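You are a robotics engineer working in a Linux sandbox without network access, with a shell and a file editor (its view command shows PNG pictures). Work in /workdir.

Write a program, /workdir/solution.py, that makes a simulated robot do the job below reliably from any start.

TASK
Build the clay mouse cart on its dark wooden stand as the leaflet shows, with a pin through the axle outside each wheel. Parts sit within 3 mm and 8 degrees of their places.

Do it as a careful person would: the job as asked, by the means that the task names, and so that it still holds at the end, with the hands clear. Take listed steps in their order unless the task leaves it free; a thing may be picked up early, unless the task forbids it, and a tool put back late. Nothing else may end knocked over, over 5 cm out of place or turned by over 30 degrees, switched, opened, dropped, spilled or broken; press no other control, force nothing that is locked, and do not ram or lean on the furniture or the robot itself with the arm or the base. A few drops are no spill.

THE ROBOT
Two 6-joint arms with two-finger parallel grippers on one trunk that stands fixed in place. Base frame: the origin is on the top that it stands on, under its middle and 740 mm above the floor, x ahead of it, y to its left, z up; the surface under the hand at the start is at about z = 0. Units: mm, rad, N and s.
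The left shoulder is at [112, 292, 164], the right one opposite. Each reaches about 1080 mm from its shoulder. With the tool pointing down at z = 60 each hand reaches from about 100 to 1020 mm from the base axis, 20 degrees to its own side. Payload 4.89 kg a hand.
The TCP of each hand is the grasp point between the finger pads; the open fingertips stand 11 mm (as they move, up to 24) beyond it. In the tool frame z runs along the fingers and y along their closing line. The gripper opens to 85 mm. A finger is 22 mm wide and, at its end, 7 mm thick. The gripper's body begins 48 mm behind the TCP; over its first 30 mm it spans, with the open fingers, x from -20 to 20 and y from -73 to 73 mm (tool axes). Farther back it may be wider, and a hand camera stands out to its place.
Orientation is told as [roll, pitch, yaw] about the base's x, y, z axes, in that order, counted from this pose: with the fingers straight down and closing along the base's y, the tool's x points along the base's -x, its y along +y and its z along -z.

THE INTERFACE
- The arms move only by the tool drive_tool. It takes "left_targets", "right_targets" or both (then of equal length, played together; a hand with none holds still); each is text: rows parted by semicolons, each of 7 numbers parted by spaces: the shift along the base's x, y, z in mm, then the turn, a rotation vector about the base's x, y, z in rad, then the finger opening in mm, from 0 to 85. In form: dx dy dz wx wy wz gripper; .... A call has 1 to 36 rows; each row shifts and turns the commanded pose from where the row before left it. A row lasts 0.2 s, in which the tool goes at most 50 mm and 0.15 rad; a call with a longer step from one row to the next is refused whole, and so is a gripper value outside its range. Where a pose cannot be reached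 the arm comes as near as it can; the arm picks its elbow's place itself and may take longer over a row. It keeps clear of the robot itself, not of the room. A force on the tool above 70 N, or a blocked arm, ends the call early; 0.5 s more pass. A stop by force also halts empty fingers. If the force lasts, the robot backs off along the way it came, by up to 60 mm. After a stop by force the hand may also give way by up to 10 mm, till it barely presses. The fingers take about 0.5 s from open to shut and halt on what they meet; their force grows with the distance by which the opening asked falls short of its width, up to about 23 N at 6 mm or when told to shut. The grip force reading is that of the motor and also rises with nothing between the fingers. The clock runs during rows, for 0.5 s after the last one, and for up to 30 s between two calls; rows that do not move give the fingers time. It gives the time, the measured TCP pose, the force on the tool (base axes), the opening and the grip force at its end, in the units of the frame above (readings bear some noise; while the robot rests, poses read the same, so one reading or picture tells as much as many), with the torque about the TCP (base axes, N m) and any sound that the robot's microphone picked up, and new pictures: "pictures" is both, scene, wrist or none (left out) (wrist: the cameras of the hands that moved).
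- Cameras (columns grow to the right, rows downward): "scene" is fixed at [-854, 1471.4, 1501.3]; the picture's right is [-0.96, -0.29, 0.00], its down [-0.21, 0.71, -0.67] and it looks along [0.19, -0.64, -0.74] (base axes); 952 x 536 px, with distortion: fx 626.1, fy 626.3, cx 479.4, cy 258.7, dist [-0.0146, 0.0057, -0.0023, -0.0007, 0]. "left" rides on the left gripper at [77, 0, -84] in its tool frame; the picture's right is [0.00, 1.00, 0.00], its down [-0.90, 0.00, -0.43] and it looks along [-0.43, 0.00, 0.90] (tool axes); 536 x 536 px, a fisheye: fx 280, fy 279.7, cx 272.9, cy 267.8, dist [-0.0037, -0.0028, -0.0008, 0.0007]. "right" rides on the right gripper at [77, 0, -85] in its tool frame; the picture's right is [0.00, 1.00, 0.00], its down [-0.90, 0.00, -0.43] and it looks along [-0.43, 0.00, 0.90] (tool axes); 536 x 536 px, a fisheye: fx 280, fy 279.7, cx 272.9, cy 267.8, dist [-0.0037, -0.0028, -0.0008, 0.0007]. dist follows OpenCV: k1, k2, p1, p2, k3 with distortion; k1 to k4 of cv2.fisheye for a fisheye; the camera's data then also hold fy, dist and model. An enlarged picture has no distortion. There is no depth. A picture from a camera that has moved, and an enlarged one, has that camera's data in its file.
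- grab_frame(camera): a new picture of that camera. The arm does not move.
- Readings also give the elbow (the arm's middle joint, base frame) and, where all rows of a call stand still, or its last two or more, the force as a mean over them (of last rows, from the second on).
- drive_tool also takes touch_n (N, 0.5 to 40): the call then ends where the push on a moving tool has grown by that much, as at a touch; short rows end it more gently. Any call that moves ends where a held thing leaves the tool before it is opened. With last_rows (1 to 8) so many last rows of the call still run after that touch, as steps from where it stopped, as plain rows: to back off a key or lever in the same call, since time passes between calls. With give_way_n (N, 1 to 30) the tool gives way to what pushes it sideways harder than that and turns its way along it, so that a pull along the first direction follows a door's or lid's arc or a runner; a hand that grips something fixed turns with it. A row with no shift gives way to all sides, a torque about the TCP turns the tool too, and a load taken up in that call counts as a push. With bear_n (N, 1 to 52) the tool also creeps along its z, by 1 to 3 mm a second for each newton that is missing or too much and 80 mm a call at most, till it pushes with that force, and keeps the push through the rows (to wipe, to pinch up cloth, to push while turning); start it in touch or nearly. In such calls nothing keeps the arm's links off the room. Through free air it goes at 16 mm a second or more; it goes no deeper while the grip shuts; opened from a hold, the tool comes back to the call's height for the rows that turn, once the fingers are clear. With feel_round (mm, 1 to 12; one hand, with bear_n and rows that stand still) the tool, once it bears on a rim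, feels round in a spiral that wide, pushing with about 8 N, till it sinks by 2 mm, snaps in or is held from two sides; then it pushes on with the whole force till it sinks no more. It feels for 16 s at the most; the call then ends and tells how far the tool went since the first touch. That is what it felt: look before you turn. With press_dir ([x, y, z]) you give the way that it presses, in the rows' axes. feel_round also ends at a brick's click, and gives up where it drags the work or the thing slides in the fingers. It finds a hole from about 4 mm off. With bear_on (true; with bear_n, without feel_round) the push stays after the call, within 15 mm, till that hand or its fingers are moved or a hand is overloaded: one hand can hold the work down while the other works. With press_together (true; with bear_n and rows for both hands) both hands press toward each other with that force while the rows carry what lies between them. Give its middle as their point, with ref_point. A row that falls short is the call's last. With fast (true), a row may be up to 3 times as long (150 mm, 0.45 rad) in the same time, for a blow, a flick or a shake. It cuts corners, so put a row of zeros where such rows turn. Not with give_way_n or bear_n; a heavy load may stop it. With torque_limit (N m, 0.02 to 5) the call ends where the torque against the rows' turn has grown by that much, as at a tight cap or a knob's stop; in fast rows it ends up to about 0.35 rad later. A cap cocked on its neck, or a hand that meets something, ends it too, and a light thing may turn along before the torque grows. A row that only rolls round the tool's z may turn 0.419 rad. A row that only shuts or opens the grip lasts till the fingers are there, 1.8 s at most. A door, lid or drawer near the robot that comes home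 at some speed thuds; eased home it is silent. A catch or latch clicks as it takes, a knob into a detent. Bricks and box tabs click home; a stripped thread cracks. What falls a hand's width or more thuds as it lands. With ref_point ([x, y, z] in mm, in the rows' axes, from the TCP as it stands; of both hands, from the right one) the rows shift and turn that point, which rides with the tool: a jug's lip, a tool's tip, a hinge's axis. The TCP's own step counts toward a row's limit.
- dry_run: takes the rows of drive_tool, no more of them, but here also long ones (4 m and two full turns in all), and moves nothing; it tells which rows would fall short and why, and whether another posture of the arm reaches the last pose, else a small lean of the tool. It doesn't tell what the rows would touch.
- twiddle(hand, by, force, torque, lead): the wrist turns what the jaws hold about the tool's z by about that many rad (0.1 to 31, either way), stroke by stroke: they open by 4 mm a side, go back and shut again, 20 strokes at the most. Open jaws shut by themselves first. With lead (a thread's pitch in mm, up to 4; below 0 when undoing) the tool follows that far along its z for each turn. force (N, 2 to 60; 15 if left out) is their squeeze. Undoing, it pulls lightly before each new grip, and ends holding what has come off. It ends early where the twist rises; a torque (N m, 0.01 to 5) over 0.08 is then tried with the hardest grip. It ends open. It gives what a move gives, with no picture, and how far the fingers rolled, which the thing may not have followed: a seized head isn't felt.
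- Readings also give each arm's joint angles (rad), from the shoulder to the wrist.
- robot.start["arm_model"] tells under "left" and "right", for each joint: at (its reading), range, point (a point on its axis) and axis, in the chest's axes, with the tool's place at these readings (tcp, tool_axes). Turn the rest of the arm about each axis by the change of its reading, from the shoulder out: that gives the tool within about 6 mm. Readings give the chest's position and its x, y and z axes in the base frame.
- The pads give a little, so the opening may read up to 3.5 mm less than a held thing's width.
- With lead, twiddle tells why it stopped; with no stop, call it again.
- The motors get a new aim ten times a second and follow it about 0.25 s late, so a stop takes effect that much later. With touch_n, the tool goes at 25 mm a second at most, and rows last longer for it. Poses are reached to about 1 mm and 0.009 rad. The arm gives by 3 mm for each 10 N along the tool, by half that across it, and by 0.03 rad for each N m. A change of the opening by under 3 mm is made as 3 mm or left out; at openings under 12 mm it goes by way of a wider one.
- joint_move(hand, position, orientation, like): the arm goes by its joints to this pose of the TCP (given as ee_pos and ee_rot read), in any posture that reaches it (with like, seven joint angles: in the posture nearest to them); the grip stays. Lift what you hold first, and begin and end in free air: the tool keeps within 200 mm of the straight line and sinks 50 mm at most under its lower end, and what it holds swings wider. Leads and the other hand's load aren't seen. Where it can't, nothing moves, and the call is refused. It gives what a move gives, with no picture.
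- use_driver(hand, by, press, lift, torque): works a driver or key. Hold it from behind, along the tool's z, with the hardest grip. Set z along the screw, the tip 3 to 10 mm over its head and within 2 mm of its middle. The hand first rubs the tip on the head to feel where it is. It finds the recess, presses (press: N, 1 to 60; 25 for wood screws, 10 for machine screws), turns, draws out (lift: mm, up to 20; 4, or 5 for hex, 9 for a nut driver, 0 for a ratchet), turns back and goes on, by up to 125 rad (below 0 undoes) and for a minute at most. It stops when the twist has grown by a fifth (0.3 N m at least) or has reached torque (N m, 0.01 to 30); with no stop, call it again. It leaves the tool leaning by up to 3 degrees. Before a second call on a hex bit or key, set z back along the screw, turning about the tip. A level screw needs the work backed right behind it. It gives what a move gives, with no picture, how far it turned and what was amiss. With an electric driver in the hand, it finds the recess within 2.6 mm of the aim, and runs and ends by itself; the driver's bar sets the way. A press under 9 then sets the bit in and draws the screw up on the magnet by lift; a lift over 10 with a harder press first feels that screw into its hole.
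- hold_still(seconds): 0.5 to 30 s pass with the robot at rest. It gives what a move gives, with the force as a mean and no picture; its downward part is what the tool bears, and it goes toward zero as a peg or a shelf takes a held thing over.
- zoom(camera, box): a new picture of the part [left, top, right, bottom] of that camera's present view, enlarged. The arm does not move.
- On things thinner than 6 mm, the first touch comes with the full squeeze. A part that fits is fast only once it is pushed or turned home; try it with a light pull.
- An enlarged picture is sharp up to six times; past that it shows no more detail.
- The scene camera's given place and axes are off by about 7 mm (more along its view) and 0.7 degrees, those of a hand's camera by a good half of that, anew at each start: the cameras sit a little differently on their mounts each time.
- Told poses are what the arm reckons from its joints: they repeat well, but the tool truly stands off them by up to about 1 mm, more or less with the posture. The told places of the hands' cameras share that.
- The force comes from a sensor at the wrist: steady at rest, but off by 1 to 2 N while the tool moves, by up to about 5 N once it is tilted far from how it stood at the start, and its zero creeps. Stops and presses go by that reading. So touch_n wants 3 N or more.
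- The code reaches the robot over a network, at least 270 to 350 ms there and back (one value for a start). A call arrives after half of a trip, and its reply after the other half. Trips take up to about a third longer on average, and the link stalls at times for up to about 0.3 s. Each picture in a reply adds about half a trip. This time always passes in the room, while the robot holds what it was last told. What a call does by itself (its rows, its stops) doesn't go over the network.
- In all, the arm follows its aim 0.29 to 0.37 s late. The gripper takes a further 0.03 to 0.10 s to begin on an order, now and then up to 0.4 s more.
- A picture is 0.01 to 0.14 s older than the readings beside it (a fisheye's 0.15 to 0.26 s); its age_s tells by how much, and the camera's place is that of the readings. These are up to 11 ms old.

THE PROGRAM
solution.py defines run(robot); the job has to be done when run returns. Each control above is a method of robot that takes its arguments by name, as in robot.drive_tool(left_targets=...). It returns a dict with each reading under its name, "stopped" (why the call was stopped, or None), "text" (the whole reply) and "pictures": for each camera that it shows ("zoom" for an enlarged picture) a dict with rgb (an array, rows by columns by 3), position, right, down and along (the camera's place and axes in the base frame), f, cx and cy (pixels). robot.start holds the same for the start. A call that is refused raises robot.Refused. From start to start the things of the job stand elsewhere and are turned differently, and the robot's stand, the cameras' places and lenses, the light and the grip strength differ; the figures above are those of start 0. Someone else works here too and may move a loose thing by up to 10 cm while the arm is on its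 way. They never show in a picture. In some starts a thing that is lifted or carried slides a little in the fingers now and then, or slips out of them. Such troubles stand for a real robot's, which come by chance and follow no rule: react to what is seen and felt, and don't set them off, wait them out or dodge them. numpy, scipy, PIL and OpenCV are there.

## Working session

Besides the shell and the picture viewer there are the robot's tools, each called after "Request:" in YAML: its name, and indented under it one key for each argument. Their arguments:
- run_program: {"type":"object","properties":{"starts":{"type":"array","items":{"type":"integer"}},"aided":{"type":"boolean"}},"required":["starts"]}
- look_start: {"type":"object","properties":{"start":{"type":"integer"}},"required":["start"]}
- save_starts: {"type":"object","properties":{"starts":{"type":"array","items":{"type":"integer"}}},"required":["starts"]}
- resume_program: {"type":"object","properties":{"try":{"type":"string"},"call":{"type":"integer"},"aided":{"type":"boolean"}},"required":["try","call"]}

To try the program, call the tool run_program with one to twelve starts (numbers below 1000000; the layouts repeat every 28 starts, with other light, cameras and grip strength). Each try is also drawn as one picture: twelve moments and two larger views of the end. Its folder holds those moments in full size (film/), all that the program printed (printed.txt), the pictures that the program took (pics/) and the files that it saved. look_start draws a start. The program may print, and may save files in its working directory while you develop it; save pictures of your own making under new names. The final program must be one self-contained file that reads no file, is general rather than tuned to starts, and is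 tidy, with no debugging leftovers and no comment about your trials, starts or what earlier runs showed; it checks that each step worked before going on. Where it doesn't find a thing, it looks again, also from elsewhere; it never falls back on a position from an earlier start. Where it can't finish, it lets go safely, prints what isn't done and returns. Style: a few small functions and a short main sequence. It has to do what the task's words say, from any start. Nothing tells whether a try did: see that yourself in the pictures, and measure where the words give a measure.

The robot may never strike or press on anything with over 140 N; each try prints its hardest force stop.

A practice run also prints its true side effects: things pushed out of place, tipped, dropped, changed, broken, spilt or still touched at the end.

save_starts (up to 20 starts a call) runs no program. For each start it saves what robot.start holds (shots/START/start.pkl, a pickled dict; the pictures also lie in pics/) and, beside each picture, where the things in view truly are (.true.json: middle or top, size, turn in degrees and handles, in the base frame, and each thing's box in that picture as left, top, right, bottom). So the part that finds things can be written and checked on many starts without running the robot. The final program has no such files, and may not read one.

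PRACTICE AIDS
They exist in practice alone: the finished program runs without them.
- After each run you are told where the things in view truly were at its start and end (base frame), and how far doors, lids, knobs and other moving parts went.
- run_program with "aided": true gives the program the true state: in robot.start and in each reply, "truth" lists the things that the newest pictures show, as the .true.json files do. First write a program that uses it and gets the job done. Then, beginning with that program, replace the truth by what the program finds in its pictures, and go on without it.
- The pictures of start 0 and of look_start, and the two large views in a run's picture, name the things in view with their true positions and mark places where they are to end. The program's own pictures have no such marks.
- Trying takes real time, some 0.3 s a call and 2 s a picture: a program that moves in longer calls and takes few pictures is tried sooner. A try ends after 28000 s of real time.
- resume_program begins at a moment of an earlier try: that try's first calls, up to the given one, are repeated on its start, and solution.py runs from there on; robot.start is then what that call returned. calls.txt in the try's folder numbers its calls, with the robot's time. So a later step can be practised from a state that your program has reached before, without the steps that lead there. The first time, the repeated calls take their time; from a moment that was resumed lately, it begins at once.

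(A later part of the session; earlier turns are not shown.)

```bash
cd /workdir; ls; wc -l src/* solution.py; cat mk.sh; ls dev; ls runs | tail -20
```

```text
dev
log.txt
mk.sh
mont.py
pics
pk2png.py
runs
shots
solution.py
src
src_012
start0
tr.py
   297 src/s1.py
   289 src/s2.py
   163 src/s3.py
   225 src/s4.py
   218 src/s5.py
   300 src/s6.py
  1532 solution.py
  3024 total
#!/bin/bash
# mk.sh [test script]: builds dev/core.py and solution.py
cd /workdir
cat src/s[1-9].py dev/dbg.py > dev/core.py
cat dev/core.py $1 > solution.py
body.pkl
calls.py
cls.py
col.py
core.py
crop.py
data.py
dbg.py
e1.py
e10.py
e11.py
e12.py
e2.py
e3.py
e4.py
e5.py
e6.py
e7.py
e8.py
e9.py
ed.py
fake.py
k0.py
kin0.py
lib0.py
log.txt
m_body.py
m_rest.py
moved.py
o.png
o1.py
o10.py
o11.py
o12.py
o13.py
o14.py
o2.py
o3.py
o4.py
o5.py
o6.py
o7.py
o8.py
o9.py
pp.py
qs.npy
rect.py
rect2.py
replay.py
res.sh
res_tail.py
short.py
show.py
sum.sh
t0.py
t0b.py
t1.py
t2.py
t3.py
t4.py
t_collect.py
tri.py
vis0.py
012_start40
012_start41
012_start43
012_start46
012_start54
013_start19
013_start21
013_start24
013_start25
013_start35
013_start37
013_start54
013_start57
013_start60
013_start69
013_start71
013_start78
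014_start54
015_start54
016_start57
```

```bash
cd /workdir; cat src/s1*.py src/s2*.py
```

```text
"""Builds the clay mouse cart on its stand: body, four wheels, four pins, throne, parasol.

Every part is modelled as a few convex pieces. The same pieces are fitted to the edges in
the hand cameras' pictures and are kept clear of by the arms. Poses are 4 x 4 matrices in
mm; angles are in degrees, except for joints and twists.
"""
from dataclasses import dataclass
from itertools import combinations, product

import cv2
import numpy as np
from numpy.linalg import inv, norm
from scipy.spatial import ConvexHull
from scipy.spatial.distance import cdist
from scipy.spatial.transform import Rotation

UP = np.array([0.0, 0.0, 1.0])


class Setback(Exception):
    """An attempt has failed, and can be made again."""


# ---------------------------------------------------------------------------- geometry

def pose(at=(0, 0, 0), x=0, y=0, z=0):
    T = np.eye(4)
    T[:3, :3], T[:3, 3] = Rotation.from_euler("xyz", [x, y, z], degrees=True).as_matrix(), at
    return T


DOWN = pose(y=180)


def twisted(twist):
    """The pose for a shift followed by a rotation vector."""
    T = np.eye(4)
    T[:3, :3], T[:3, 3] = Rotation.from_rotvec(twist[3:]).as_matrix(), twist[:3]
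    return T


def twist_between(A, B):
    return np.r_[B[:3, 3] - A[:3, 3], Rotation.from_matrix(B[:3, :3] @ A[:3, :3].T).as_rotvec()]


def shifted(T, shift):
    T = T.copy()
    T[:3, 3] += shift
    return T


def moved(T, twist):
    """T shifted, and turned about its own origin: the reverse of twist_between."""
    return shifted(twisted(np.r_[0, 0, 0, twist[3:]]) @ shifted(T, -T[:3, 3]), T[:3, 3] + twist[:3])


def carry(T, points):
    return np.asarray(points) @ T[:3, :3].T + T[:3, 3]


def unit(vector):
    return vector / norm(vector)


def angle(a, b):
    return np.degrees(np.arccos(np.clip(unit(a) @ unit(b), -1, 1)))


def box(low, high, bevel=0.0):
    middle, half = np.add(high, low) / 2, np.subtract(high, low) / 2
    signs = np.array(list(product((-1, 1), repeat=3)))
    return np.vstack([middle + signs * (half - bevel * (1 - axis)) for axis in np.eye(3)])


def lathe(profile, sides=24):
    """Points of a shape turned about z from (radius, z) pairs."""
    a = np.arange(sides) * 2 * np.pi / sides
    return np.vstack([np.c_[r * np.cos(a), r * np.sin(a), np.full(sides, z)] for r, z in profile])


def egg(middle, radii):
    a = np.linspace(0, np.pi, 11)
    return lathe(zip(np.sin(a), np.cos(a)), 16) * radii + middle


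class Piece:
    """A convex solid of one colour."""

    def __init__(self, colour, *points):
        hull = ConvexHull(np.vstack(points))
        self.colour, self.points = colour, hull.points[hull.vertices]
        bounds = np.r_[np.c_[np.eye(3), -hull.max_bound], np.c_[-np.eye(3), hull.min_bound]]
        self.planes = np.unique(np.r_[hull.equations, bounds].round(3), axis=0)
        self.faces = hull.points[hull.simplices]

    def skin(self):
        """Points along its edges, a few mm apart."""
        points = np.linspace(self.faces, np.roll(self.faces, 1, axis=1), 30).reshape(-1, 3)
        points = np.vstack([self.points, points])
        return points[np.unique(np.round(points / 5), axis=0, return_index=True)[1]]


class Solids:
    """Lists of pieces, each list at its pose, for queries on all at once."""

    def __init__(self, placed):
        planes = [piece.planes @ inv(T) for pieces, T in placed for piece in pieces]
        self.starts = np.cumsum([0] + [len(p) for p in planes[:-1]])
        self.planes = np.float32(np.vstack(planes)).T

    def heights(self, points):
        return np.float32(points) @ self.planes[:3] + self.planes[3]

    def distance(self, points):
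        return np.maximum.reduceat(self.heights(points), self.starts, axis=1).min(axis=1)

    def entry(self, eye, points):
        """Per point and piece: how far along from eye to point the ray enters it (inf: never)."""
        start = self.heights([eye]) + 0.05
        rise = self.heights(points) + 0.05 - start
        cross = -start / (rise + 1e-9)
        enter = np.maximum.reduceat(np.where(rise < 0, cross, 0), self.starts, axis=1)
        leave = np.minimum.reduceat(np.where(rise >= 0, cross, 9), self.starts, axis=1)
        return np.where(enter < leave, enter, np.inf)


# ---------------------------------------------------------------------------- the parts

def stand_pieces():
    peg = lathe([(4, 58), (4, 64), (1.7, 68.5)], 16)
    return [Piece("brown", box([-100, -85, 0], [100, 85, 15], 1.2)),
            Piece("brown", box([-28, -22, 14], [28, 22, 58], 1.2)),
            Piece("wood", peg + [20, 0, 0]), Piece("wood", peg - [20, 0, 0])]


def body_pieces():
    """The origin is under the middle of the deck; x points to the mouse's nose."""
    axle = carry(pose(x=90), lathe([(3.4, -77), (5.95, -72.8), (5.95, 72.8), (3.4, 77)]))
    mouth = lathe([(2.3, 0)], 16)
    mouth[:, 2] = np.sqrt(6.05 ** 2 - mouth[:, 0] ** 2)
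    pieces = [Piece("clay", box([-74.7, -27.7, 0], [74.7, 27.7, 12], 1.2)),
              Piece("clay", lathe([(12, 12), (10, 32.3)]) - [60, 0, 0]),
              Piece("hole", lathe([(4.2, 32.3), (4.2, 32.4)], 16) - [60, 0, 0]),
              Piece("wood", box([-13, -5, 12], [-3, 5, 20.5]), box([-11.4, -3.4, 12], [-4.6, 3.4, 24])),
              Piece("clay", egg([56.4, 0, 23.9], [23.8, 16.3, 17.6])),
              Piece("clay", egg([73.9, 0, 33.2], 12.6), egg([99.8, 0, 31.9], 2))]
    for side in (-1, 1):
        x = 46 * side
        pieces += [Piece("clay", egg([73, 11.5 * side, 46], [2.5, 7, 8])),
                   Piece("clay", box([x - 10.8, -39.8, -17], [x + 10.8, 39.8, 0], 1.4)),
                   Piece("wood", axle + [x, 0, -8.5]),
                   Piece("hole", mouth + [x, 65.4, -8.5]), Piece("hole", mouth + [x, -65.4, -8.5])]
    return pieces


def wheel_pieces():
    return [Piece("green", lathe([(27.2, -7), (29, -5.2), (29, 5.2), (27.2, 7)], 48))]


def pin_pieces():
    """The origin is at the point."""
    return [Piece("yellow", lathe([(0.9, 0), (2.05, 4), (2.05, 18)], 16)),
            Piece("yellow", lathe([(4.3, 18), (4.3, 38)], 16)),
            Piece("yellow", lathe([(4.3, 38), (6.3, 40.5), (6.3, 53), (3.9, 56)]))]


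def throne_pieces():
    """The origin is under the middle of the seat; x points forward."""
    a = np.linspace(0, np.pi, 13)
    arch = np.r_[np.c_[25 * np.cos(a), 31.6 + 20.2 * np.sin(a)], [[25, 17], [-25, 17]]]
    return [Piece("red", box([-25, -25, 0], [25, 25, 18], 1.8)),
            Piece("red", *[np.c_[np.full(len(arch), x), arch] for x in (-24.7, -17.3)]),
            Piece("hole", box([-5.25, -5.25, -0.1], [5.25, 5.25, 0]))]


def parasol_pieces():
    """The origin is at the stick's point."""
    return [Piece("wood", lathe([(1.7, 0), (4, 4.3), (4, 86.5)], 16)),
            Piece("orange", lathe([(35.1, 86.5), (36, 92), (24, 100), (7, 106)], 36)),
            Piece("orange", lathe([(7, 104), (7, 121), (3.5, 124)], 16))]


def rack_under(thing):
    """What holds a wheel or a pin that stands upright on a board, or None."""
    (x, y, z), axis = thing.middle, thing.pose[:3, 2]
    if thing.kind is WHEEL and abs(axis[2]) < 0.3 and 36 < z < 47:
        return [Piece(None, box([-14, -31, 0], [14, 31, 26]))], pose([x, y, 0], z=np.degrees(np.arctan2(*axis[1::-1])))
    if thing.kind is PIN and axis[2] > 0.9 and 36 < z < 48:
        return [Piece(None, lathe([(14, 0), (14, 32)], 12))], pose([x, y, 0])


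def fingertip(opening):
    """How far the fingers reach beyond the TCP."""
    return np.sqrt(57.5 ** 2 - (opening / 2 - 5.5) ** 2) - 33


FINGERTIPS = [Piece("finger", box([-11, 42.5, -27], [11, 49.5, 10]) * [1, side, 1]) for side in (-1, 1)]


@dataclass(eq=False)
class Grip:
    pose: np.ndarray    # of the tool, in the part's frame
    width: float
    cost: float


def grips(frame, width, reach, tilts, cost=0):
    """Grips along the frame's y, tilted about it, with the fingertips that far past its origin."""
    return [Grip(frame @ pose(y=tilt) @ pose(z=side) @ DOWN @ pose([0, 0, reach - fingertip(width)]), width, cost)
            for tilt in tilts for side in (0, 180)]


@dataclass(eq=False)
class Kind:
    name: str
    count: int
    pieces: list
    colour: str
    area: float         # of its silhouette, roughly
    weight: float       # in N
    twins: list         # the turns that leave it looking the same
    rests: list         # the (x, y) turns in which it lies on a flat top
    leans: list         # other turns in which it may be found
    grips: list
    lookalikes: tuple = ()      # the turns that are easily taken for one another

    def __post_init__(self):
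        self.points = np.vstack([piece.skin() for piece in self.pieces])
        self.middle = (self.points.min(axis=0) + self.points.max(axis=0)) / 2
        self.size = 2 * norm(self.points - self.middle, axis=1).max()


@dataclass(eq=False)
class Thing:
    kind: Kind
    pose: np.ndarray

    @property
    def middle(self):
        return carry(self.pose, self.kind.middle)

    @property
    def points(self):
        return carry(self.pose, self.kind.points)

    @property
    def solid(self):
        return self.kind.pieces, self.pose


ROUND = [pose(z=z) for z in range(0, 360, 15)]
STAND = Kind("stand", 1, stand_pieces(), "brown", 34000, 9, [pose()], [(0, 0)], [], [])
BODY = Kind("body", 1, body_pieces(), "clay", 9000, 4.5, [pose()], [(0, 0)], [(150, 0), (-150, 0), (180, 0)],
            grips(pose([8, 0, 6]), 56, 10, (0, 15, -15, 30, -30))
            + grips(pose([-10, 0, 6]), 56, 10, (0, 15, -15, 30, -30), cost=1)
            + grips(pose([18, 0, 6]), 56, 8, (20, 30), cost=1)
            + grips(pose([14, 0, 6], x=13), 56, 9, (0, 15, 30), cost=5)
            + grips(pose([14, 0, 6], x=-13), 56, 9, (0, 15, 30), cost=5), (pose(z=180),))
WHEEL = Kind("wheel", 4, wheel_pieces(), "green", 1600, 1, ROUND + [T @ pose(x=180) for T in ROUND],
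             [(0, 0)], [(0, 25), (0, 65), (0, 90)],
             grips(pose(x=90), 14, -17, [0]) + grips(pose(), 58, 7, (75, 90), cost=2)
             + grips(pose([0, 0, -5]), 58, -9, (35, 45), cost=3))
PIN = Kind("pin", 4, pin_pieces(), "yellow", 300, 0.3, ROUND, [(0, 85)], [(0, 0), (0, 55), (0, 115)],
           grips(pose([0, 0, 44]), 12.6, 0, [0]) + grips(pose([0, 0, 44]), 12.6, -2, [20], cost=1)
           + grips(pose([0, 0, 39]), 12.6, -4, (35, 45, 55), cost=2)
           + grips(pose([0, 0, 44]), 12.6, 3, (85, 115), cost=8))
THRONE = Kind("throne", 1, throne_pieces(), "red", 2800, 1.4, [pose()], [(0, 0), (0, -90), (90, 0), (-90, 0)],
              [(0, 20), (0, -20), (20, 0), (-20, 0), (0, 140)],
              grips(pose([-21, 0, 40], z=90), 8, 8, (0, 20, -20, 45, -45, 90, -90))
              + grips(pose([-5, 0, 10]), 50, 4, (0, 20, -20, 45, -45, 90, -90, 135, -135, 180), cost=1),
              (pose(z=90), pose(z=180), pose(z=270)))
PARASOL = Kind("parasol", 1, parasol_pieces(), "orange", 2500, 0.7, ROUND, [(0, 68), (0, 135)],
               [(0, 0), (0, 90), (0, 112), (0, 157)],
               grips(pose([0, 0, 116]), 14, 4, (0, 15, 30, 45, 60))
               + grips(pose([0, 0, 52]), 8, 8, (70, 80, 90, 100, 112, 124, 135, 150), cost=1)
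               + grips(pose([0, 0, 64]), 8, 6, (90, 100, 112, 124), cost=2))
KINDS = [STAND, BODY, WHEEL, PIN, THRONE, PARASOL]


@dataclass(eq=False)
class Slot:
    """Where a part belongs on its base, and the shift that takes it off there."""
    name: str
    kind: Kind
    base: Kind
    pose: np.ndarray
    way_out: np.ndarray


AXLE_ENDS = {"rear left": (-1, 1), "front left": (1, 1), "rear right": (-1, -1), "front right": (1, -1)}
SLOTS = [Slot("body", BODY, STAND, pose([0, 0, 59]), 10 * UP),
         *[Slot(f"{name} wheel", WHEEL, BODY, pose([46 * x, 49.4 * y, -8.5], x=90), np.array([0, 34.6 * y, 0]))
           for name, (x, y) in AXLE_ENDS.items()],
         *[Slot(f"{name} pin", PIN, BODY, pose([46 * x, 65.4 * y, -20.5]), 18 * UP)
           for name, (x, y) in AXLE_ENDS.items()],
         Slot("throne", THRONE, BODY, pose([-8, 0, 12]), 12 * UP),
         Slot("parasol", PARASOL, BODY, pose([-60, 0, 13]), 19.3 * UP)]

# ---------------------------------------------------------------------------- seeing

# Hue and strength of a colour in the plane of log(R/G) and log(G/B), then how far each may vary.
COLOURS = {"red": (0, 1.05, 12, 0.35), "clay": (30, 0.72, 9, 0.25), "orange": (43, 0.95, 9, 0.3),
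           "yellow": (79, 1.15, 9, 0.4), "green": (150, 0.72, 20, 0.45),
           "brown": (25, 0.38, 16, 0.4), "wood": (67, 0.31, 14, 0.45), "board": (55, 0.3, 8, 0.2)}
DARKS = {"hole": 4.1, "finger": 4.9}     # the log of the brightness that they stay under
FAINT, LIKELY, SURE, CERTAIN = 0.42, 0.62, 0.75, 0.9     # shares of an outline that lie on edges


def tint(rgb):
    return -np.diff(np.log(rgb + 8), axis=-1)


class View:
    """An enlarged picture, with the hand that took it."""

    def __init__(self, picture, hand):
        self.hand, self.f, self.centre = hand, picture["f"], np.array([picture["cx"], picture["cy"]])
        self.rgb = cv2.GaussianBlur(np.float32(picture["rgb"]), (0, 0), 0.9)
        axes = Rotation.from_matrix(np.c_[picture["right"], picture["down"], picture["along"]])
        self.told = twisted(np.r_[picture["position"], axes.as_rotvec()])
        self.tool = self.gripper = None
        slopes = (np.indices(self.rgb.shape[:2]).T - self.centre) / self.f
        self.weights = np.float32(1 + (slopes ** 2).sum(axis=2)) ** -2

    @property
    def pose(self):
        return self.told @ self.hand.camera_error

    @property
    def eye(self):
        return self.pose[:3, 3]

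    def pixels(self, points):
        local = carry(inv(self.pose), points)
        return self.centre + self.f * local[..., :2] / np.maximum(local[..., 2:], 1)

    def ray(self, pixel):
        return unit(self.pose[:3, :3] @ np.r_[(pixel - self.centre) / self.f, 1])

    def scale(self, point):
        """Pixels per mm at that point."""
        return self.f / max(carry(inv(self.pose), point)[2], 20)

    def shows(self, pixels):
        return ((pixels > 6) & (pixels < len(self.rgb) - 6)).all(axis=-1)

    def likeness(self, rgb, colour):
        if colour in DARKS:
            return np.clip((DARKS[colour] - np.log(rgb + 8).mean(axis=-1)) / 0.4, 0, 1)
        a, b = np.moveaxis(tint(rgb) - self.hand.white, -1, 0)
        if colour == "table":
            return (np.hypot(a, b) < 0.16) & (rgb.min(axis=-1) > 65)
        hue, strength, hue_spread, spread = COLOURS[colour]
        off_hue = (np.degrees(np.arctan2(b, a)) - hue) / hue_spread
        return np.exp(-(off_hue ** 2 + (np.log(np.hypot(a, b) / strength + 1e-3) / spread) ** 2) / 2)

    def votes(self, points, colour):
        """For each point: 1 if it shows in that colour, -1 if in another, 0 if not at all."""
        pixels = self.pixels(points)
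        columns, rows = np.moveaxis(np.int32(np.clip(pixels, 0, len(self.rgb) - 1)), -1, 0)
        return self.shows(pixels) * np.where(self.likeness(self.rgb[rows, columns], colour) > 0.15, 1, -1)

    def blobs(self, colour):
        mask = cv2.morphologyEx(np.uint8(self.likeness(self.rgb, colour) > 0.15), cv2.MORPH_OPEN, np.ones((3, 3)))
        count, labels, stats, _ = cv2.connectedComponentsWithStats(
            cv2.morphologyEx(mask, cv2.MORPH_CLOSE, np.ones((9, 9))))
        return [np.uint8(labels == i) for i in range(1, count) if stats[i, cv2.CC_STAT_AREA] > 60]

    def centroid(self, mask):
        """The pixel of the mean ray through the mask."""
        moments = cv2.moments(mask * self.weights)
        return np.array([moments["m10"], moments["m01"]]) / max(moments["m00"], 1)


def white_of(view):
    """The tint of the pale table top."""
    pixels = view.rgb[::4, ::4].reshape(-1, 3)
    pixels = pixels[(pixels.max(axis=1) < 245) & (pixels.min(axis=1) > np.median(pixels.min(axis=1)))]
    return np.median(tint(pixels), axis=0)


def meeting_point(views, pixels):
    """Where the rays through these pixels come closest, and by how much they miss it."""
    rays = [view.ray(pixel) for view, pixel in zip(views, pixels)]
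    across = [np.eye(3) - np.outer(ray, ray) for ray in rays]
    point = np.linalg.solve(sum(across) + 1e-9 * np.eye(3), sum(a @ v.eye for a, v in zip(across, views)))
    return point, max(norm(a @ (point - v.eye)) for a, v in zip(across, views))


def outline(pieces, T, view, blockers):
    """Visible points on the pieces' silhouettes, their outward normals in the picture, their colours."""
    points, normals, owners = [], [], []
    for index, piece in enumerate(pieces):
        corners = carry(T, piece.points)
        pixels = view.pixels(corners)
        ring = cv2.convexHull(np.float32(pixels), returnPoints=False).ravel()
        ring = np.r_[ring, ring[0]]
        sides = np.diff(pixels[ring], axis=0)
        lengths = norm(sides, axis=1) + 1e-9
        run = np.r_[0, np.cumsum(lengths)]
        at = np.arange(1, run[-1], max(np.clip(1.5 * view.scale(corners[0]), 3, 8), run[-1] / 600))
        side = np.searchsorted(run, at) - 1
        points.append(np.column_stack([np.interp(at, run, corners[ring, axis]) for axis in range(3)]))
        normals.append(sides[side, ::-1] * [1, -1] / lengths[side, None])
        owners.append(np.full(len(at), index))
    points, normals, owners = np.vstack(points), np.vstack(normals), np.concatenate(owners)
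    keep = view.shows(view.pixels(points))
    points, normals, owners = points[keep], normals[keep], owners[keep]
    colours = np.array([piece.colour for piece in pieces])
    entry = Solids([(pieces, T)]).entry(view.eye, points)
    entry[np.arange(len(points)), owners] = np.inf
    keep = ~((entry < 1) | (np.isfinite(entry) & (colours[owners, None] == colours))).any(axis=1)
    keep &= blockers.entry(view.eye, points).min(axis=1) > 1
    return points[keep], normals[keep], colours[owners[keep]]


def edges(view, pixels, normals, colours, reach):
    """How far out along each normal the colour ends, and how sure that is (0 to 1)."""
    steps = np.arange(-reach - 5, reach + 6)
    at = np.float32(pixels[:, None] + normals[:, None] * steps[:, None])
    strips = cv2.remap(view.rgb, at[..., 0], at[..., 1], cv2.INTER_LINEAR, borderMode=cv2.BORDER_REPLICATE)
    like = np.zeros(strips.shape[:2])
    for colour in set(colours):
        like[colours == colour] = np.sqrt(view.likeness(strips[colours == colour], colour))
    root = np.sqrt(strips + 4)
    slope = norm(root[:, 5:-3] - root[:, 3:-5], axis=2)
    before, here, after = slope[:, :-2], slope[:, 1:-1], slope[:, 2:]
    inside = (like[:, 1:-9] + like[:, 2:-8] + like[:, 3:-7]) / 3
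    outside = (like[:, 9:-1] + like[:, 8:-2]) / 2
    merit = here / (here + 1) * inside * (1 - 0.7 * outside) * (here >= before) * (here >= after)
    steps = steps[5:-5]
    best = np.arange(len(pixels)), np.argmax(merit * np.exp(-(steps / reach) ** 2), axis=1)
    between = (before - after)[best] / (2 * (before - 2 * here + after)[best] - 1e-6)
    return steps[best[1]] + np.clip(between, -0.5, 0.5), np.minimum(merit[best] / 0.15, 1)


def edge_equations(pieces, T, view, blockers, frame, reach):
    """For each outline point: its miss in pixels, how that changes with a twist of the pieces
    (about frame) and of the camera, its weight, and whether it lies on an edge."""
    points, normals, colours = outline(pieces, T, view, blockers)
    if len(points) == 0:
        return np.zeros(0), np.zeros((0, 12)), np.zeros(0), np.zeros(0)
    scale = view.scale(points.mean(axis=0))
    span = int(np.clip(reach * scale, 3, 60))
    miss, sure = edges(view, view.pixels(points), normals, colours, span)
    seen, local = carry(inv(view.pose), points), carry(inv(frame), points)
    push = np.c_[normals, -(normals * seen[:, :2]).sum(axis=1) / seen[:, 2]] * view.f / seen[:, 2:]
    pull = push @ view.pose[:3, :3].T @ frame[:3, :3]
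    weight = sure / (1 + (3 * miss / span) ** 2) ** 2 / (2 + (0.45 * scale) ** 2)
    return miss, np.c_[pull, np.cross(local, pull), -push, -np.cross(seen, push)], weight, sure * (abs(miss) < 1 + 0.3 * scale)


def fit(kind, start, views, others, leeway=(8, 8, 8, 12, 12, 12), frame=None, calibrate=False):
    """The pose near start that puts the outline on the pictures' edges, and the share that lies on them.

    leeway tells how far start may be off, along and about the axes of frame. With calibrate, the
    error in the camera's told place is solved for as well, and the open fingertips are fitted too.
    """
    frame = pose(carry(start, kind.middle)) if frame is None else frame
    prior = (np.r_[leeway, [6, 6, 10, 0.6, 0.6, 0.6]] * np.tile(np.repeat([1, np.pi / 180], 3), 2)) ** -2
    blockers = [Solids([view.gripper, *others]) for view in views]
    solved, T, reach = np.zeros(12), start, min(3 + max(leeway[:3]) * kind.size / 200, 16)
    shown = 0
    for _ in range(30):
        H, gradient, hits = np.diag(prior), -prior * solved, []
        for view, blocker in zip(views, blockers):
            miss, J, weight, hit = edge_equations(kind.pieces, T, view, blocker, frame, reach)
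            terms = [(miss, J * np.repeat([1, calibrate], 6), weight)]
            if calibrate:
                links = Solids([(view.gripper[0][2:], view.tool)])
                miss, J, weight, _ = edge_equations(FINGERTIPS, view.tool, view, links, frame, reach)
                terms.append((miss, J * np.repeat([0, 1], 6), weight))
            for miss, J, weight in terms:
                H, gradient = H + J.T * weight @ J, gradient + J.T @ (weight * miss)
            hits += list(hit)
        if not hits:
            return start, 0
        shown = shown or len(hits)
        step = np.linalg.solve(H, gradient)
        solved += step
        T = frame @ twisted(step[:6]) @ inv(frame) @ T
        views[0].hand.camera_error = views[0].hand.camera_error @ twisted(step[6:])
        if norm(step[:3]) + norm(step[3:6]) * kind.size / 2 + norm(step[6:9]) < 0.08 * reach:
            if reach < 0.8:
                break
            reach *= 0.6
    return T, sum(hits) / max(len(hits), shown)


def best_fit(kind, start, views, others, **options):
    """Like fit, but a lookalike of the pose is taken if it does clearly better."""
    T, share = fit(kind, start, views, others, **options)
    rivals = [fit(kind, T @ turn, views, others) for turn in kind.lookalikes if FAINT < share < CERTAIN]
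    for U, other in rivals: note('    rival', kind.name, round(share, 2), round(other, 2)) #DBG
    return max([(T, share)] + [rival for rival in rivals if rival[1] > share + 0.05], key=lambda pair: pair[1])


def silhouette(kind, T, view):
    """The pixels that the thing would cover with its main colour."""
    mask = np.zeros(view.rgb.shape[:2], np.uint8)
    for piece in kind.pieces:
        if piece.colour == kind.colour:
            cv2.fillConvexPoly(mask, cv2.convexHull(np.int32(view.pixels(carry(T, piece.points)) + 0.5)), 1)
    return mask


def overlap(a, b):
    return cv2.countNonZero(a & b) / max(cv2.countNonZero(a | b), 1)


def sightings(kind, views):
    """The points where two views agree on a blob of the kind's colour and size, with those views and blobs."""
    seen = [[(view, mask, view.centroid(mask)) for mask in view.blobs(kind.colour)] for view in views]
    found = []
    for first, second in combinations(seen, 2):
        for both, masks, pixels in (zip(*pair) for pair in product(first, second)):
            point, miss = meeting_point(both, pixels)
            areas = [mask.sum() / view.scale(point) ** 2 / kind.area for view, mask in zip(both, masks)]
            if miss < 4 + 0.12 * kind.size and -0.2 * kind.size < point[2] < 200 and 0.3 < min(areas) < max(areas) < 3:
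                found.append((miss, point, both, masks))
    return [sighting[1:] for sighting in sorted(found, key=lambda sighting: sighting[0])]


def guesses(kind, point, views, masks):
    """The poses near the point whose silhouettes best match these blobs."""
    found = []
    for (x, y), z in product(kind.rests + kind.leans, range(0, 360, 15)):
        T = pose(point, x, y, z) @ pose(-kind.middle)
        T = shifted(T, point - meeting_point(views, [v.centroid(silhouette(kind, T, v)) for v in views])[0])
        match = np.mean([overlap(silhouette(kind, T, v), mask) for v, mask in zip(views, masks)])
        if match > 0.35 and all(abs(match - other) > 1e-3 for other, _ in found):
            found.append((match, T))
    return [T for _, T in sorted(found, key=lambda guess: -guess[0])[:6]]


def showing(views, thing):
    return [view for view in views if view.shows(view.pixels(thing.points)).mean() > 0.7]


def apart(thing, other):
    return norm(thing.middle - other.middle) > 0.3 * thing.kind.size


def recognise(kind, views, known, others):
    """Things of this kind in the views, apart from the known ones; the surest first."""
    found = []
    for point, both, masks in sightings(kind, views):
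        taken = known + [thing for share, thing in found if share > SURE]
        if all(norm(thing.middle - point) > 0.3 * kind.size for thing in taken):
            for start in guesses(kind, point, both, masks):
                T, share = best_fit(kind, start, views, others)
                found.append((share, Thing(kind, T)))
    things = []
    for share, thing in sorted(found, key=lambda pair: -pair[0]):
        if all(apart(thing, other) for other in known + things):
            note('seen', kind.name, thing.middle.round(1), round(angle(thing.pose[:3, 2], UP)), round(share, 2)) #DBG
            if share > LIKELY and thing.points[:, 2].min() > -5 and len(showing(views, thing)) > 1:
                things.append(thing)
    return things


def leaflet_print(views):
    """Points of the leaflet's print that both views show."""
    sift = cv2.SIFT_create(contrastThreshold=0.02)
    found = [sift.detectAndCompute(cv2.cvtColor(np.uint8(v.rgb), cv2.COLOR_RGB2GRAY), None) for v in views]
    points = []
    for best, next_best in cv2.BFMatcher().knnMatch(found[0][1], found[1][1], k=2):
        pixels = np.array([found[0][0][best.queryIdx].pt, found[1][0][best.trainIdx].pt])
        point, miss = meeting_point(views, pixels)
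        if best.distance < 0.85 * next_best.distance and miss < 1.5 and 15 < point[2] < 280:
            points.append(point)
    return np.reshape(points, (-1, 3))


def leaflet_tent(views):
    """The leaflet, folded like a tent, as a solid whose front holds most of its print; or None."""
    points, length, depth, ridge, height = leaflet_print(views), 420, 195, 153, 265
    feet = [(carry(pose(z=-turn), points) @ [1, 0, -ridge / height], turn) for turn in np.arange(-30, 30, 0.5)]
    on_front, x, turn = max(((abs(foot - x) < 3, x, turn) for foot, turn in feet for x in foot),
                            key=lambda plane: plane[0].sum(), default=(np.zeros(0), 0, 0))
    if on_front.sum() < 60:
        return None
    along = carry(pose(z=-turn), points[on_front])[:, 1]
    half = max(length - np.ptp(along) / 2, length / 2) + 3
    corners = [(dx, y, z) for y in (-half, half) for dx, z in ((0, 0), (ridge, height), (depth, 0))]
    return [Piece(None, np.array(corners))], pose(z=turn) @ pose([x, (along.min() + along.max()) / 2, 0])
```

```bash
cd /workdir; cat src/s3*.py src/s4*.py
```

```text
# ---------------------------------------------------------------------------- the arms

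CAMERA = pose([77, 0, -84], y=-25.5) @ pose(z=90)
FISHEYE_F, FISHEYE_CENTRE, FISHEYE_SIZE = 280, np.array([273, 268]), 536
UPPER_ARM, FOREARM, WRIST_ASIDE, WRIST_AHEAD, HAND_LENGTH = 425, 392.2, 134, 100, 242
JOINT_RANGES = np.array([[-2.9, 2.9], [-1.0, 1.9], [0.2, 2.76], [-1.1, 4.7], [0.35, 2.8], [-2.95, 2.95]])
TRAVEL_HEIGHT, CLUTTER_HEIGHT = 135, 90

# The table, the camera mast, the walls ahead and on the right, and the shelves on the right wall.
ROOM = [Piece(None, box(low, high)) for low, high in (
    ([-900, -900, -900], [900, 1200, 0]), ([-160, -60, 0], [110, 60, 130]), ([-200, -40, 0], [40, 40, 1500]),
    ([700, -900, 0], [1200, 1200, 1500]), ([-900, -1200, 0], [900, -690, 1500]),
    ([-900, -900, 345], [900, -487, 490]), ([-900, -900, 345], [900, -525, 670]), ([-900, -900, 670], [900, -487, 1500]))]
UNSEEN = [Piece(None, box([520, -200, 0], [900, 500, 280]))]    # kept out of till the leaflet is found


def gripper_pieces(opening):
    """What hides things from a camera."""
    y, tip = opening / 2, fingertip(opening)
    finger = [box([-11.3, y - 1.1, tip - 38], [11.3, y + 6.8, tip + 0.4]),
              box([-7.5, y + 6, tip - 45], [7.5, y + 13.5, tip - 6]),
              np.r_[box([-15, y - 1, tip - 50], [15, y + 33, tip - 38]), box([-20, 5, -95], [20, 72, -65])]]
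    return [Piece(None, points * [1, side, 1]) for points in finger for side in (-1, 1)] + [
        Piece(None, box([-20, -30, -95], [20, 30, -47]))]


def gripper_balls(opening):
    """Rows of x, y, z and radius that fill the gripper and its camera."""
    y, tip = opening / 2, fingertip(opening)
    pad = [(x, y + 3.2, tip - z, 3.5) for x in (-7.5, 0, 7.5) for z in (3.5, 9, 15, 22, 30)]
    back = [(0, y + 6.5, tip - z, 6.5) for z in (13, 22, 31, 40)] + [(x, y + 10, tip - 9.5, 3.5) for x in (-4, 4)]
    links = [np.linspace((x, y + 7, tip - 47, 8), (x * 1.8, 13, -80, 9), 4) for x in (-6, 6)] + [
        np.linspace((x, y + 25, tip - 52, 9), (x, 62, -68 - 0.27 * opening, 9), 4) for x in (-5, 5)]
    finger = np.vstack([pad, back, *links, (0, 8, -69, 22), (0, 20, -92, 25)])
    trunk = [(0, 0, z, 42) for z in (-125, -160, -200)] + [(-42, 0, -100, 25), (55, 0, -112, 14), (81, 0, -99, 24)]
    return np.vstack([finger, finger * [1, -1, 1, 1], trunk])


def ball_gap(these, those):
    return (cdist(these[:, :3], those[:, :3]) - these[:, 3:] - those[:, 3]).min()


def straight(A, B, step):
    """Poses evenly spaced on the way from A to B."""
    twist = twist_between(A, B)
    count = int(max(norm(twist[:3]) / step, norm(twist[3:]) / 0.12)) + 1
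    return [moved(A, twist * t) for t in np.arange(1, count + 1) / count]


@dataclass(eq=False)
class Load(Thing):
    """A part between the fingers; its pose is in the tool's frame."""
    grasped: np.ndarray     # its pose as the fingers closed, or since it last slid
    width: float
    origin: np.ndarray      # where it was picked up
    tries: int = 0


class Hand:
    """One arm with its gripper and camera."""

    def __init__(self, robot, name):
        self.robot, self.name, self.reading = robot, name, robot.start
        self.side = 1 if name == "right" else -1
        self.shoulder = np.array([60, -420 * self.side, 164])
        self.home = pose([400, -260 if name == "right" else 620, 330]) @ DOWN
        self.pose, self.opening = self.measured(), 85
        self.mounts, self.camera_error, self.white = [], np.eye(4), np.zeros(2)
        self.load = None
        self.parked = np.vstack([self.chain(self.joints(self.home))[1], [*self.home[:3, 3] + 70 * UP, 110]])

    def measured(self):
        return pose(self.reading[f"{self.name}_ee_pos"], *np.degrees(self.reading[f"{self.name}_ee_rot"])) @ DOWN

    def width(self):
        return self.reading[f"{self.name}_width"]

    def force(self):
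        return np.array(self.reading[f"{self.name}_wrist_force"])

    def joints(self, T):
        """The joint angles for a tool pose, elbow up, or None if it is out of reach."""
        x, y, z = T[:3, 3] - HAND_LENGTH * T[:3, 2] - self.shoulder
        if np.hypot(x, y) < WRIST_ASIDE + 15:
            return None
        pan = np.arctan2(y, x) - self.side * np.arcsin(WRIST_ASIDE / np.hypot(x, y))
        c, s = np.cos(pan), np.sin(pan)
        M = np.array([[c, s, 0], [-s, c, 0], [0, 0, 1]]) @ T[:3, :3] * [-1, 1, -1]
        pitch = np.arctan2(M[0, 2], M[2, 2])
        out, up = c * x + s * y - WRIST_AHEAD * np.cos(pitch), z + WRIST_AHEAD * np.sin(pitch)
        bend = np.arccos(np.clip((out ** 2 + up ** 2 - UPPER_ARM ** 2 - FOREARM ** 2) / (2 * UPPER_ARM * FOREARM), -1, 1))
        lift = np.arctan2(out, up) - np.arctan2(FOREARM * np.sin(bend), UPPER_ARM + FOREARM * np.cos(bend))
        q = np.array([pan, lift, bend, lift + bend - pitch, np.arccos(M[1, 2]), np.arctan2(M[1, 0], M[1, 1])])
        return q if ((q > JOINT_RANGES[:, 0]) & (q < JOINT_RANGES[:, 1])).all() else None

    def chain(self, q):
        """The tool's pose at these joint angles, and balls that fill the arm from its foot on."""
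        pan, lift, bend, pitch = q[0], q[1], q[1] + q[2], q[1] + q[2] - q[3]
        aside = np.array([0, self.side, 0])
        elbow = UPPER_ARM * np.array([np.sin(lift), 0, np.cos(lift)])
        knuckle = elbow + FOREARM * np.array([np.sin(bend), 0, np.cos(bend)])
        wrist = knuckle + WRIST_ASIDE * aside + WRIST_AHEAD * np.array([np.cos(pitch), 0, -np.sin(pitch)])
        links = [(-130 * UP, 0 * UP, 65, 3), (70 * aside, 138 * aside, 65, 2), (138 * aside, elbow + 138 * aside, 52, 8),
                 (elbow + 20 * aside, elbow + 150 * aside, 60, 3), (elbow + 7 * aside, knuckle + 7 * aside, 42, 9),
                 (knuckle - 15 * aside, knuckle + WRIST_ASIDE * aside, 46, 4), (wrist, wrist, 62, 1)]
        balls = np.vstack([np.linspace([*a, radius], [*b, radius], count) for a, b, radius, count in links])
        base = pose(self.shoulder, z=np.degrees(pan))
        balls[:, :3] = carry(base, balls[:, :3])
        turn = Rotation.from_euler("YXZ", [pitch, q[4] - np.pi / 2, q[5]]).as_rotvec()
        return base @ twisted(np.r_[wrist, turn]) @ DOWN @ pose([0, 0, HAND_LENGTH]), balls

    def swing(self, A, B):
        """Tool poses on the way from A to B at even joint speeds, or None."""
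        start, end = self.joints(A), self.joints(B)
        if start is None or end is None:
            return None
        for count in range(1, 200):
            poses = [A] + [self.chain(q)[0] for q in np.linspace(start, end, count + 1)[1:]]
            steps = np.array([twist_between(a, b) for a, b in zip(poses, poses[1:])])
            if norm(steps[:, :3], axis=1).max() < 44 and norm(steps[:, 3:], axis=1).max() < 0.14:
                return poses[1:]

    def drive(self, poses, **options):
        """Goes through the poses and comes to rest; tells whether the last was reached."""
        poses = [self.pose] + list(poses) + [poses[-1]]
        rows = [" ".join(f"{value:.5f}" for value in [*twist_between(a, b), self.opening])
                for a, b in zip(poses, poses[1:])]
        for first in range(0, len(rows), 36):
            targets = {f"{self.name}_targets": ";".join(rows[first:first + 36])}
            self.reading = self.robot.drive_tool(**targets, **options)
            if self.reading["stopped"]:
                break
        self.pose = self.measured()
        return not self.reading["stopped"] and self.is_at(poses[-1])

    def is_at(self, T):
        short = twist_between(self.pose, T)
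        return norm(short[:3]) < 8 and norm(short[3:]) < 0.1

    def slide(self, T, step=25, **options):
        return self.drive(straight(self.pose, T, step), **options)

    def set_opening(self, opening):
        self.opening = float(np.clip(opening, 0, 85))
        self.reading = self.robot.drive_tool(**{f"{self.name}_targets": f"0 0 0 0 0 0 {self.opening:.1f}"})

    def photo(self, point, size):
        """An enlarged picture of that many mm around the point."""
        local = carry(inv(self.pose @ CAMERA @ self.camera_error), point)
        depth = max(local[2], 0.3 * norm(local))
        corners = (local[:2] + np.array([[-1, -1], [1, -1], [1, 1], [-1, 1]]) * size / 2) / depth
        slopes = norm(corners, axis=1, keepdims=True) + 1e-9
        u, v = np.clip(FISHEYE_CENTRE + FISHEYE_F * corners * np.arctan(slopes) / slopes, 0, FISHEYE_SIZE).T
        left, top = min(max(u[0], u[3]), FISHEYE_SIZE - 30), min(max(v[0], v[1]), FISHEYE_SIZE - 30)
        window = [left, top, max(min(u[1], u[2]), left + 30), max(min(v[2], v[3]), top + 30)]
        view = View(self.robot.zoom(camera=self.name, box=[round(x) for x in window])["pictures"]["zoom"], self)
        self.mounts.append(twist_between(CAMERA, inv(self.measured()) @ view.told))
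        mount = np.mean(self.mounts, axis=0)
        self.pose = view.tool = view.told @ inv(moved(CAMERA, mount))
        view.gripper = gripper_pieces(self.width()), view.tool
        return view



# ---------------------------------------------------------------------------- the bench

SIGHT_LINES = [pose(z=z) @ pose(y=-lean) @ pose(z=-z) for lean in (24, 36, 10) for z in range(30, 390, 40)]
REGIONS = [(350, 140), (370, -100), (350, 380), (480, -290), (250, -260), (520, -140), (220, 440), (480, 520),
           (190, 80), (330, 620), (590, -420)]
WAYPOINTS = [[pose([x, y, 330]) @ DOWN] for x, y in ((420, 140), (420, -80), (340, 60))]
WAYS_UP = [(0, 0, 1), (-1, 0, 2), (0, 1, 2), (0, -1, 2), (1, 0, 2), (0, 2, 1), (0, 1, 0)]   # y: to the arm's own side
TABLE = np.mgrid[140:701:5, -460:741:5, 0:1].T[0]
BOARD_TOP = 12


class Bench:
    """The hands, and what they have seen on the table."""

    def __init__(self, robot):
        self.robot = robot
        self.hands = self.right, self.left = Hand(robot, "right"), Hand(robot, "left")
        self.leaflet, self.boards, self.racks, self.things = (UNSEEN, pose()), [], [], []
        self.tried = []     # tool poses that have had their chance
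        self.slack = 0      # mm by which the arms may come closer to things than they usually do
        self.setback = None
        self.bare, self.boarded = np.zeros((2, *TABLE.shape[:2]))    # votes for each point of TABLE
        self.regions = [np.array([x, y, 30]) for x, y in REGIONS]

    def other(self, hand):
        return self.left if hand is self.right else self.right

    def nearer_hand(self, point):
        return self.right if point[1] < -130 else self.left

    def free_hand(self, point):
        hand = self.nearer_hand(point)
        return self.other(hand) if hand.load else hand

    def known(self, kind):
        return [thing for thing in self.things if thing.kind is kind]

    def around(self, *but):
        return [(ROOM, pose()), self.leaflet, *self.racks] + [t.solid for t in self.things if t not in but]

    def repeats(self, T):
        return sum(norm(twist_between(T, U) * [1, 1, 1, 40, 40, 40]) < 15 for U in self.tried if norm(T - U) < 15)

    def clearance(self, hand, T, solids, opening):
        """The least gap between the arm at that tool pose and anything else, itself included."""
        q = hand.joints(T)
        if q is None:
            return -np.inf
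        arm, gripper = hand.chain(q)[1], gripper_balls(opening)
        gripper[:, :3] = carry(T, gripper[:, :3])
        balls = np.vstack([gripper, arm[5:]])
        spare = np.where(norm(balls[:, :3] - T[:3, 3], axis=1) > 100, 6, 0)
        return min((solids.distance(balls[:, :3]) - balls[:, 3] - spare).min() + self.slack,
                   ball_gap(gripper, arm[:22]) - 22, ball_gap(balls, self.other(hand).parked) - 10)

    def no_way(self, what):
        """The setback for a plan that has failed; the next plan gets more slack."""
        self.slack = min(self.slack + 1.5, 3)
        return Setback(f"there is no way {what}")

    def route(self, hand, goal, opening=None):
        """Tool poses that lead up and over everything, and those from there down to the goal; or None."""
        solids, opening = Solids(self.around()), opening or hand.width()
        held = np.zeros((0, 3)) if hand.load is None else hand.load.points[::4]

        def gap(T):
            return min(self.clearance(hand, T, solids, opening), solids.distance(carry(T, held)).min(initial=99))

        def lowest(T):
            return carry(T, np.vstack([gripper_balls(opening)[:, :3], held]))[:, 2].min()

        def climb(T, height):
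            poses, least = [T], min(gap(T) - 1, 6)
            while T is not None and lowest(T) < height and len(poses) < 20:
                steps = (shifted(T, 25 * unit(np.multiply(way, [1, -hand.side, 1]))) for way in WAYS_UP)
                T = next((step for step in steps if all(gap(U) > least for U in straight(T, step, 15))), None)
                poses += [] if T is None else [T]
            return poses

        for height in (TRAVEL_HEIGHT, 2 * TRAVEL_HEIGHT):
            up, down = climb(hand.pose, height), climb(goal, height)[::-1]
            needed = min(4, gap(up[-1]) - 1, gap(down[0]) - 1)
            floor = min(CLUTTER_HEIGHT, lowest(up[-1]) - 5, lowest(down[0]) - 5)
            for via in ([], *WAYPOINTS, [hand.home]):
                swings = list(map(hand.swing, [up[-1], *via], [*via, down[0]]))
                if all(swings) and all(lowest(T) > floor and gap(T) > needed for swing in swings for T in swing):
                    return up[1:] + sum(swings, []), down[1:]

    def follow(self, hand, route):
        if route is None:
            raise self.no_way(f"for the {hand.name} hand")
        over, down = route
        if not hand.drive(over) or down and not hand.drive(down, touch_n=10):
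            self.tried.append((over + down)[-1])
            raise Setback(f"the {hand.name} hand did not get through")

    def park(self, hand):
        if not hand.is_at(hand.home):
            self.follow(hand, self.route(hand, hand.home))

    def travel(self, hand, goal):
        self.park(self.other(hand))
        self.follow(hand, self.route(hand, goal))

    def outlook(self, hand, point, distance, heading, taken):
        """A route to where the camera sees the point along a line well apart from those taken, or None."""
        def novelty(line):
            return min([angle(line[:3, 2], view.eye - point) for view in taken] + [38])

        solids, screen = Solids(self.around()), Solids([self.leaflet])
        for line, turn in product(sorted(SIGHT_LINES, key=novelty, reverse=True), (0, 45, -45, 90, -90)):
            eye = point + distance * line[:3, 2]
            T = moved(pose(eye, y=8.5, z=heading + turn), twist_between(pose(), line) / 2) @ DOWN @ pose(-CAMERA[:3, 3])
            in_sight = screen.entry(eye, [point]).min() > 0.8
            if novelty(line) > 12 and in_sight and not self.repeats(T) and self.clearance(hand, T, solids, 85) > 12:
                route = self.route(hand, T)
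                if route:
                    return route

    def look(self, hand, point, size, headings=(0, 0, 0)):
        """Pictures of that many mm around the point, one for each heading of the tool."""
        views = []
        self.park(self.other(hand))
        for heading in headings:
            route = self.outlook(hand, point, 135 + size / 2, heading, views)
            if route:
                self.follow(hand, route)
                if hand.opening < 85:
                    hand.set_opening(85)
                views.append(hand.photo(point, size))
        return views

    def calibrate(self, hand):
        """Finds the stand and, from it, how the hand's camera truly sits."""
        for point in [stand.middle for stand in self.known(STAND)] + self.regions:
            views = self.look(hand, point, 400, headings=(0, 90, -90, 0))
            hand.white = white_of(views[0]) if views else hand.white
            for start in (T for sighting in sightings(STAND, views) for T in guesses(STAND, *sighting)[:1]):
                hand.camera_error = pose()
                start = start if start[0, 0] < 0 else start @ pose(z=180)
                T, share = fit(STAND, shifted(start, (1 - start[2, 3]) * UP), views, [],
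                               leeway=(10, 10, 1, 0.05, 0.05, 10), calibrate=True)
                note('calibrate', hand.name, len(views), euler(T), euler(hand.camera_error), round(share, 2)) #DBG
                if share > SURE:
                    self.things = [Thing(STAND, T)]
                    return
        raise Setback("the stand is not in sight")

    def find_leaflet(self, hand):
        """Returns two pictures that show the leaflet, if there are such."""
        for x, y in ((410, 140), (340, 140), (410, 0), (340, 280)):
            views = []
            for aside in (-70, 70):
                self.travel(hand, pose([x, y + aside, 370], y=-22) @ DOWN)
                views.append(hand.photo(carry(hand.pose @ CAMERA, [0, -60, 300]), 520))
            if leaflet_tent(views):
                return views
        raise Setback("the leaflet is not in sight")

    def get_bearings(self):
        self.things = []
        views = self.find_leaflet(self.right)
        self.leaflet = leaflet_tent(views)
        for hand in (self.right, self.left):
            self.calibrate(hand)
        self.leaflet = leaflet_tent(views) or self.leaflet
        note('leaflet', carry(self.leaflet[1], self.leaflet[0][0].points).round().tolist()) #DBG

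    def track(self, thing, views, leeway, fitter=fit):
        """Fits a thing anew; returns how much of its outline shows."""
        T, share = fitter(thing.kind, thing.pose, views, self.sight_blockers(thing, views), leeway=leeway)
        note('  track', thing.kind.name, euler(T), 'by', twist_between(thing.pose, T)[:3], round(share, 2)) #DBG
        if share > FAINT:
            thing.pose = T
        return share

    def sight_blockers(self, thing, views):
        load = views[0].hand.load
        held = [] if load is None else [(load.kind.pieces, views[0].tool @ load.pose)]
        return self.around(thing)[1:] + held

    def search_next(self, point):
        self.regions.insert(0, np.r_[point[:2], 30])

    def map_table(self, views):
        """Notes where the table is bare, and where the boards lie."""
        for view in views:
            self.bare = np.clip(self.bare + view.votes(TABLE, "table"), -3, 3)
            self.boarded = np.clip(self.boarded + view.votes(TABLE + BOARD_TOP * UP, "board"), -3, 3)
        count, labels = cv2.connectedComponents(
            cv2.morphologyEx(np.uint8(self.boarded > 0), cv2.MORPH_OPEN, np.ones((5, 5))))
        areas = [np.float32(TABLE[labels == label, :2]) for label in range(1, count)]
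        outlines = [cv2.boxPoints((middle, np.add(size, 7), turn))
                    for middle, size, turn in (cv2.minAreaRect(area) for area in areas if len(area) > 200)]
        self.boards = [Piece(None, *[np.c_[corners, [z] * 4] for z in (0, BOARD_TOP)]) for corners in outlines]

    def scan(self, hand, point, size):
        """Brings up to date what is known of the things around the point."""
        views = self.look(hand, point, size)
        self.map_table(views)
        shares = {thing: self.track(thing, views, (4, 4, 4, 8, 8, 8), best_fit)
                  for thing in self.things if len(showing(views, thing)) > 1}
        doubted = [thing for thing in shares if shares[thing] <= LIKELY]
        self.things = [thing for thing in self.things if thing not in doubted]
        for kind in KINDS:
            missing = kind.count - len(self.known(kind))
            if missing:
                self.things += recognise(kind, views, self.known(kind), self.around()[1:])[:missing]
        for thing in doubted:
            alike = self.known(thing.kind)
            if len(alike) < thing.kind.count and all(apart(thing, other) for other in alike):
                if shares[thing] > FAINT:
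                    self.things.append(thing)
                else:
                    self.search_next(thing.middle)
        for rack in filter(None, map(rack_under, self.things)):
            self.racks = [old for old in self.racks if norm(old[1][:3, 3] - rack[1][:3, 3]) > 15] + [rack]

    def search(self):
        """Scans the region that is next in turn."""
        point = self.regions.pop(0)
        self.regions.append(point)
        self.scan(self.free_hand(point), point, 420)
```

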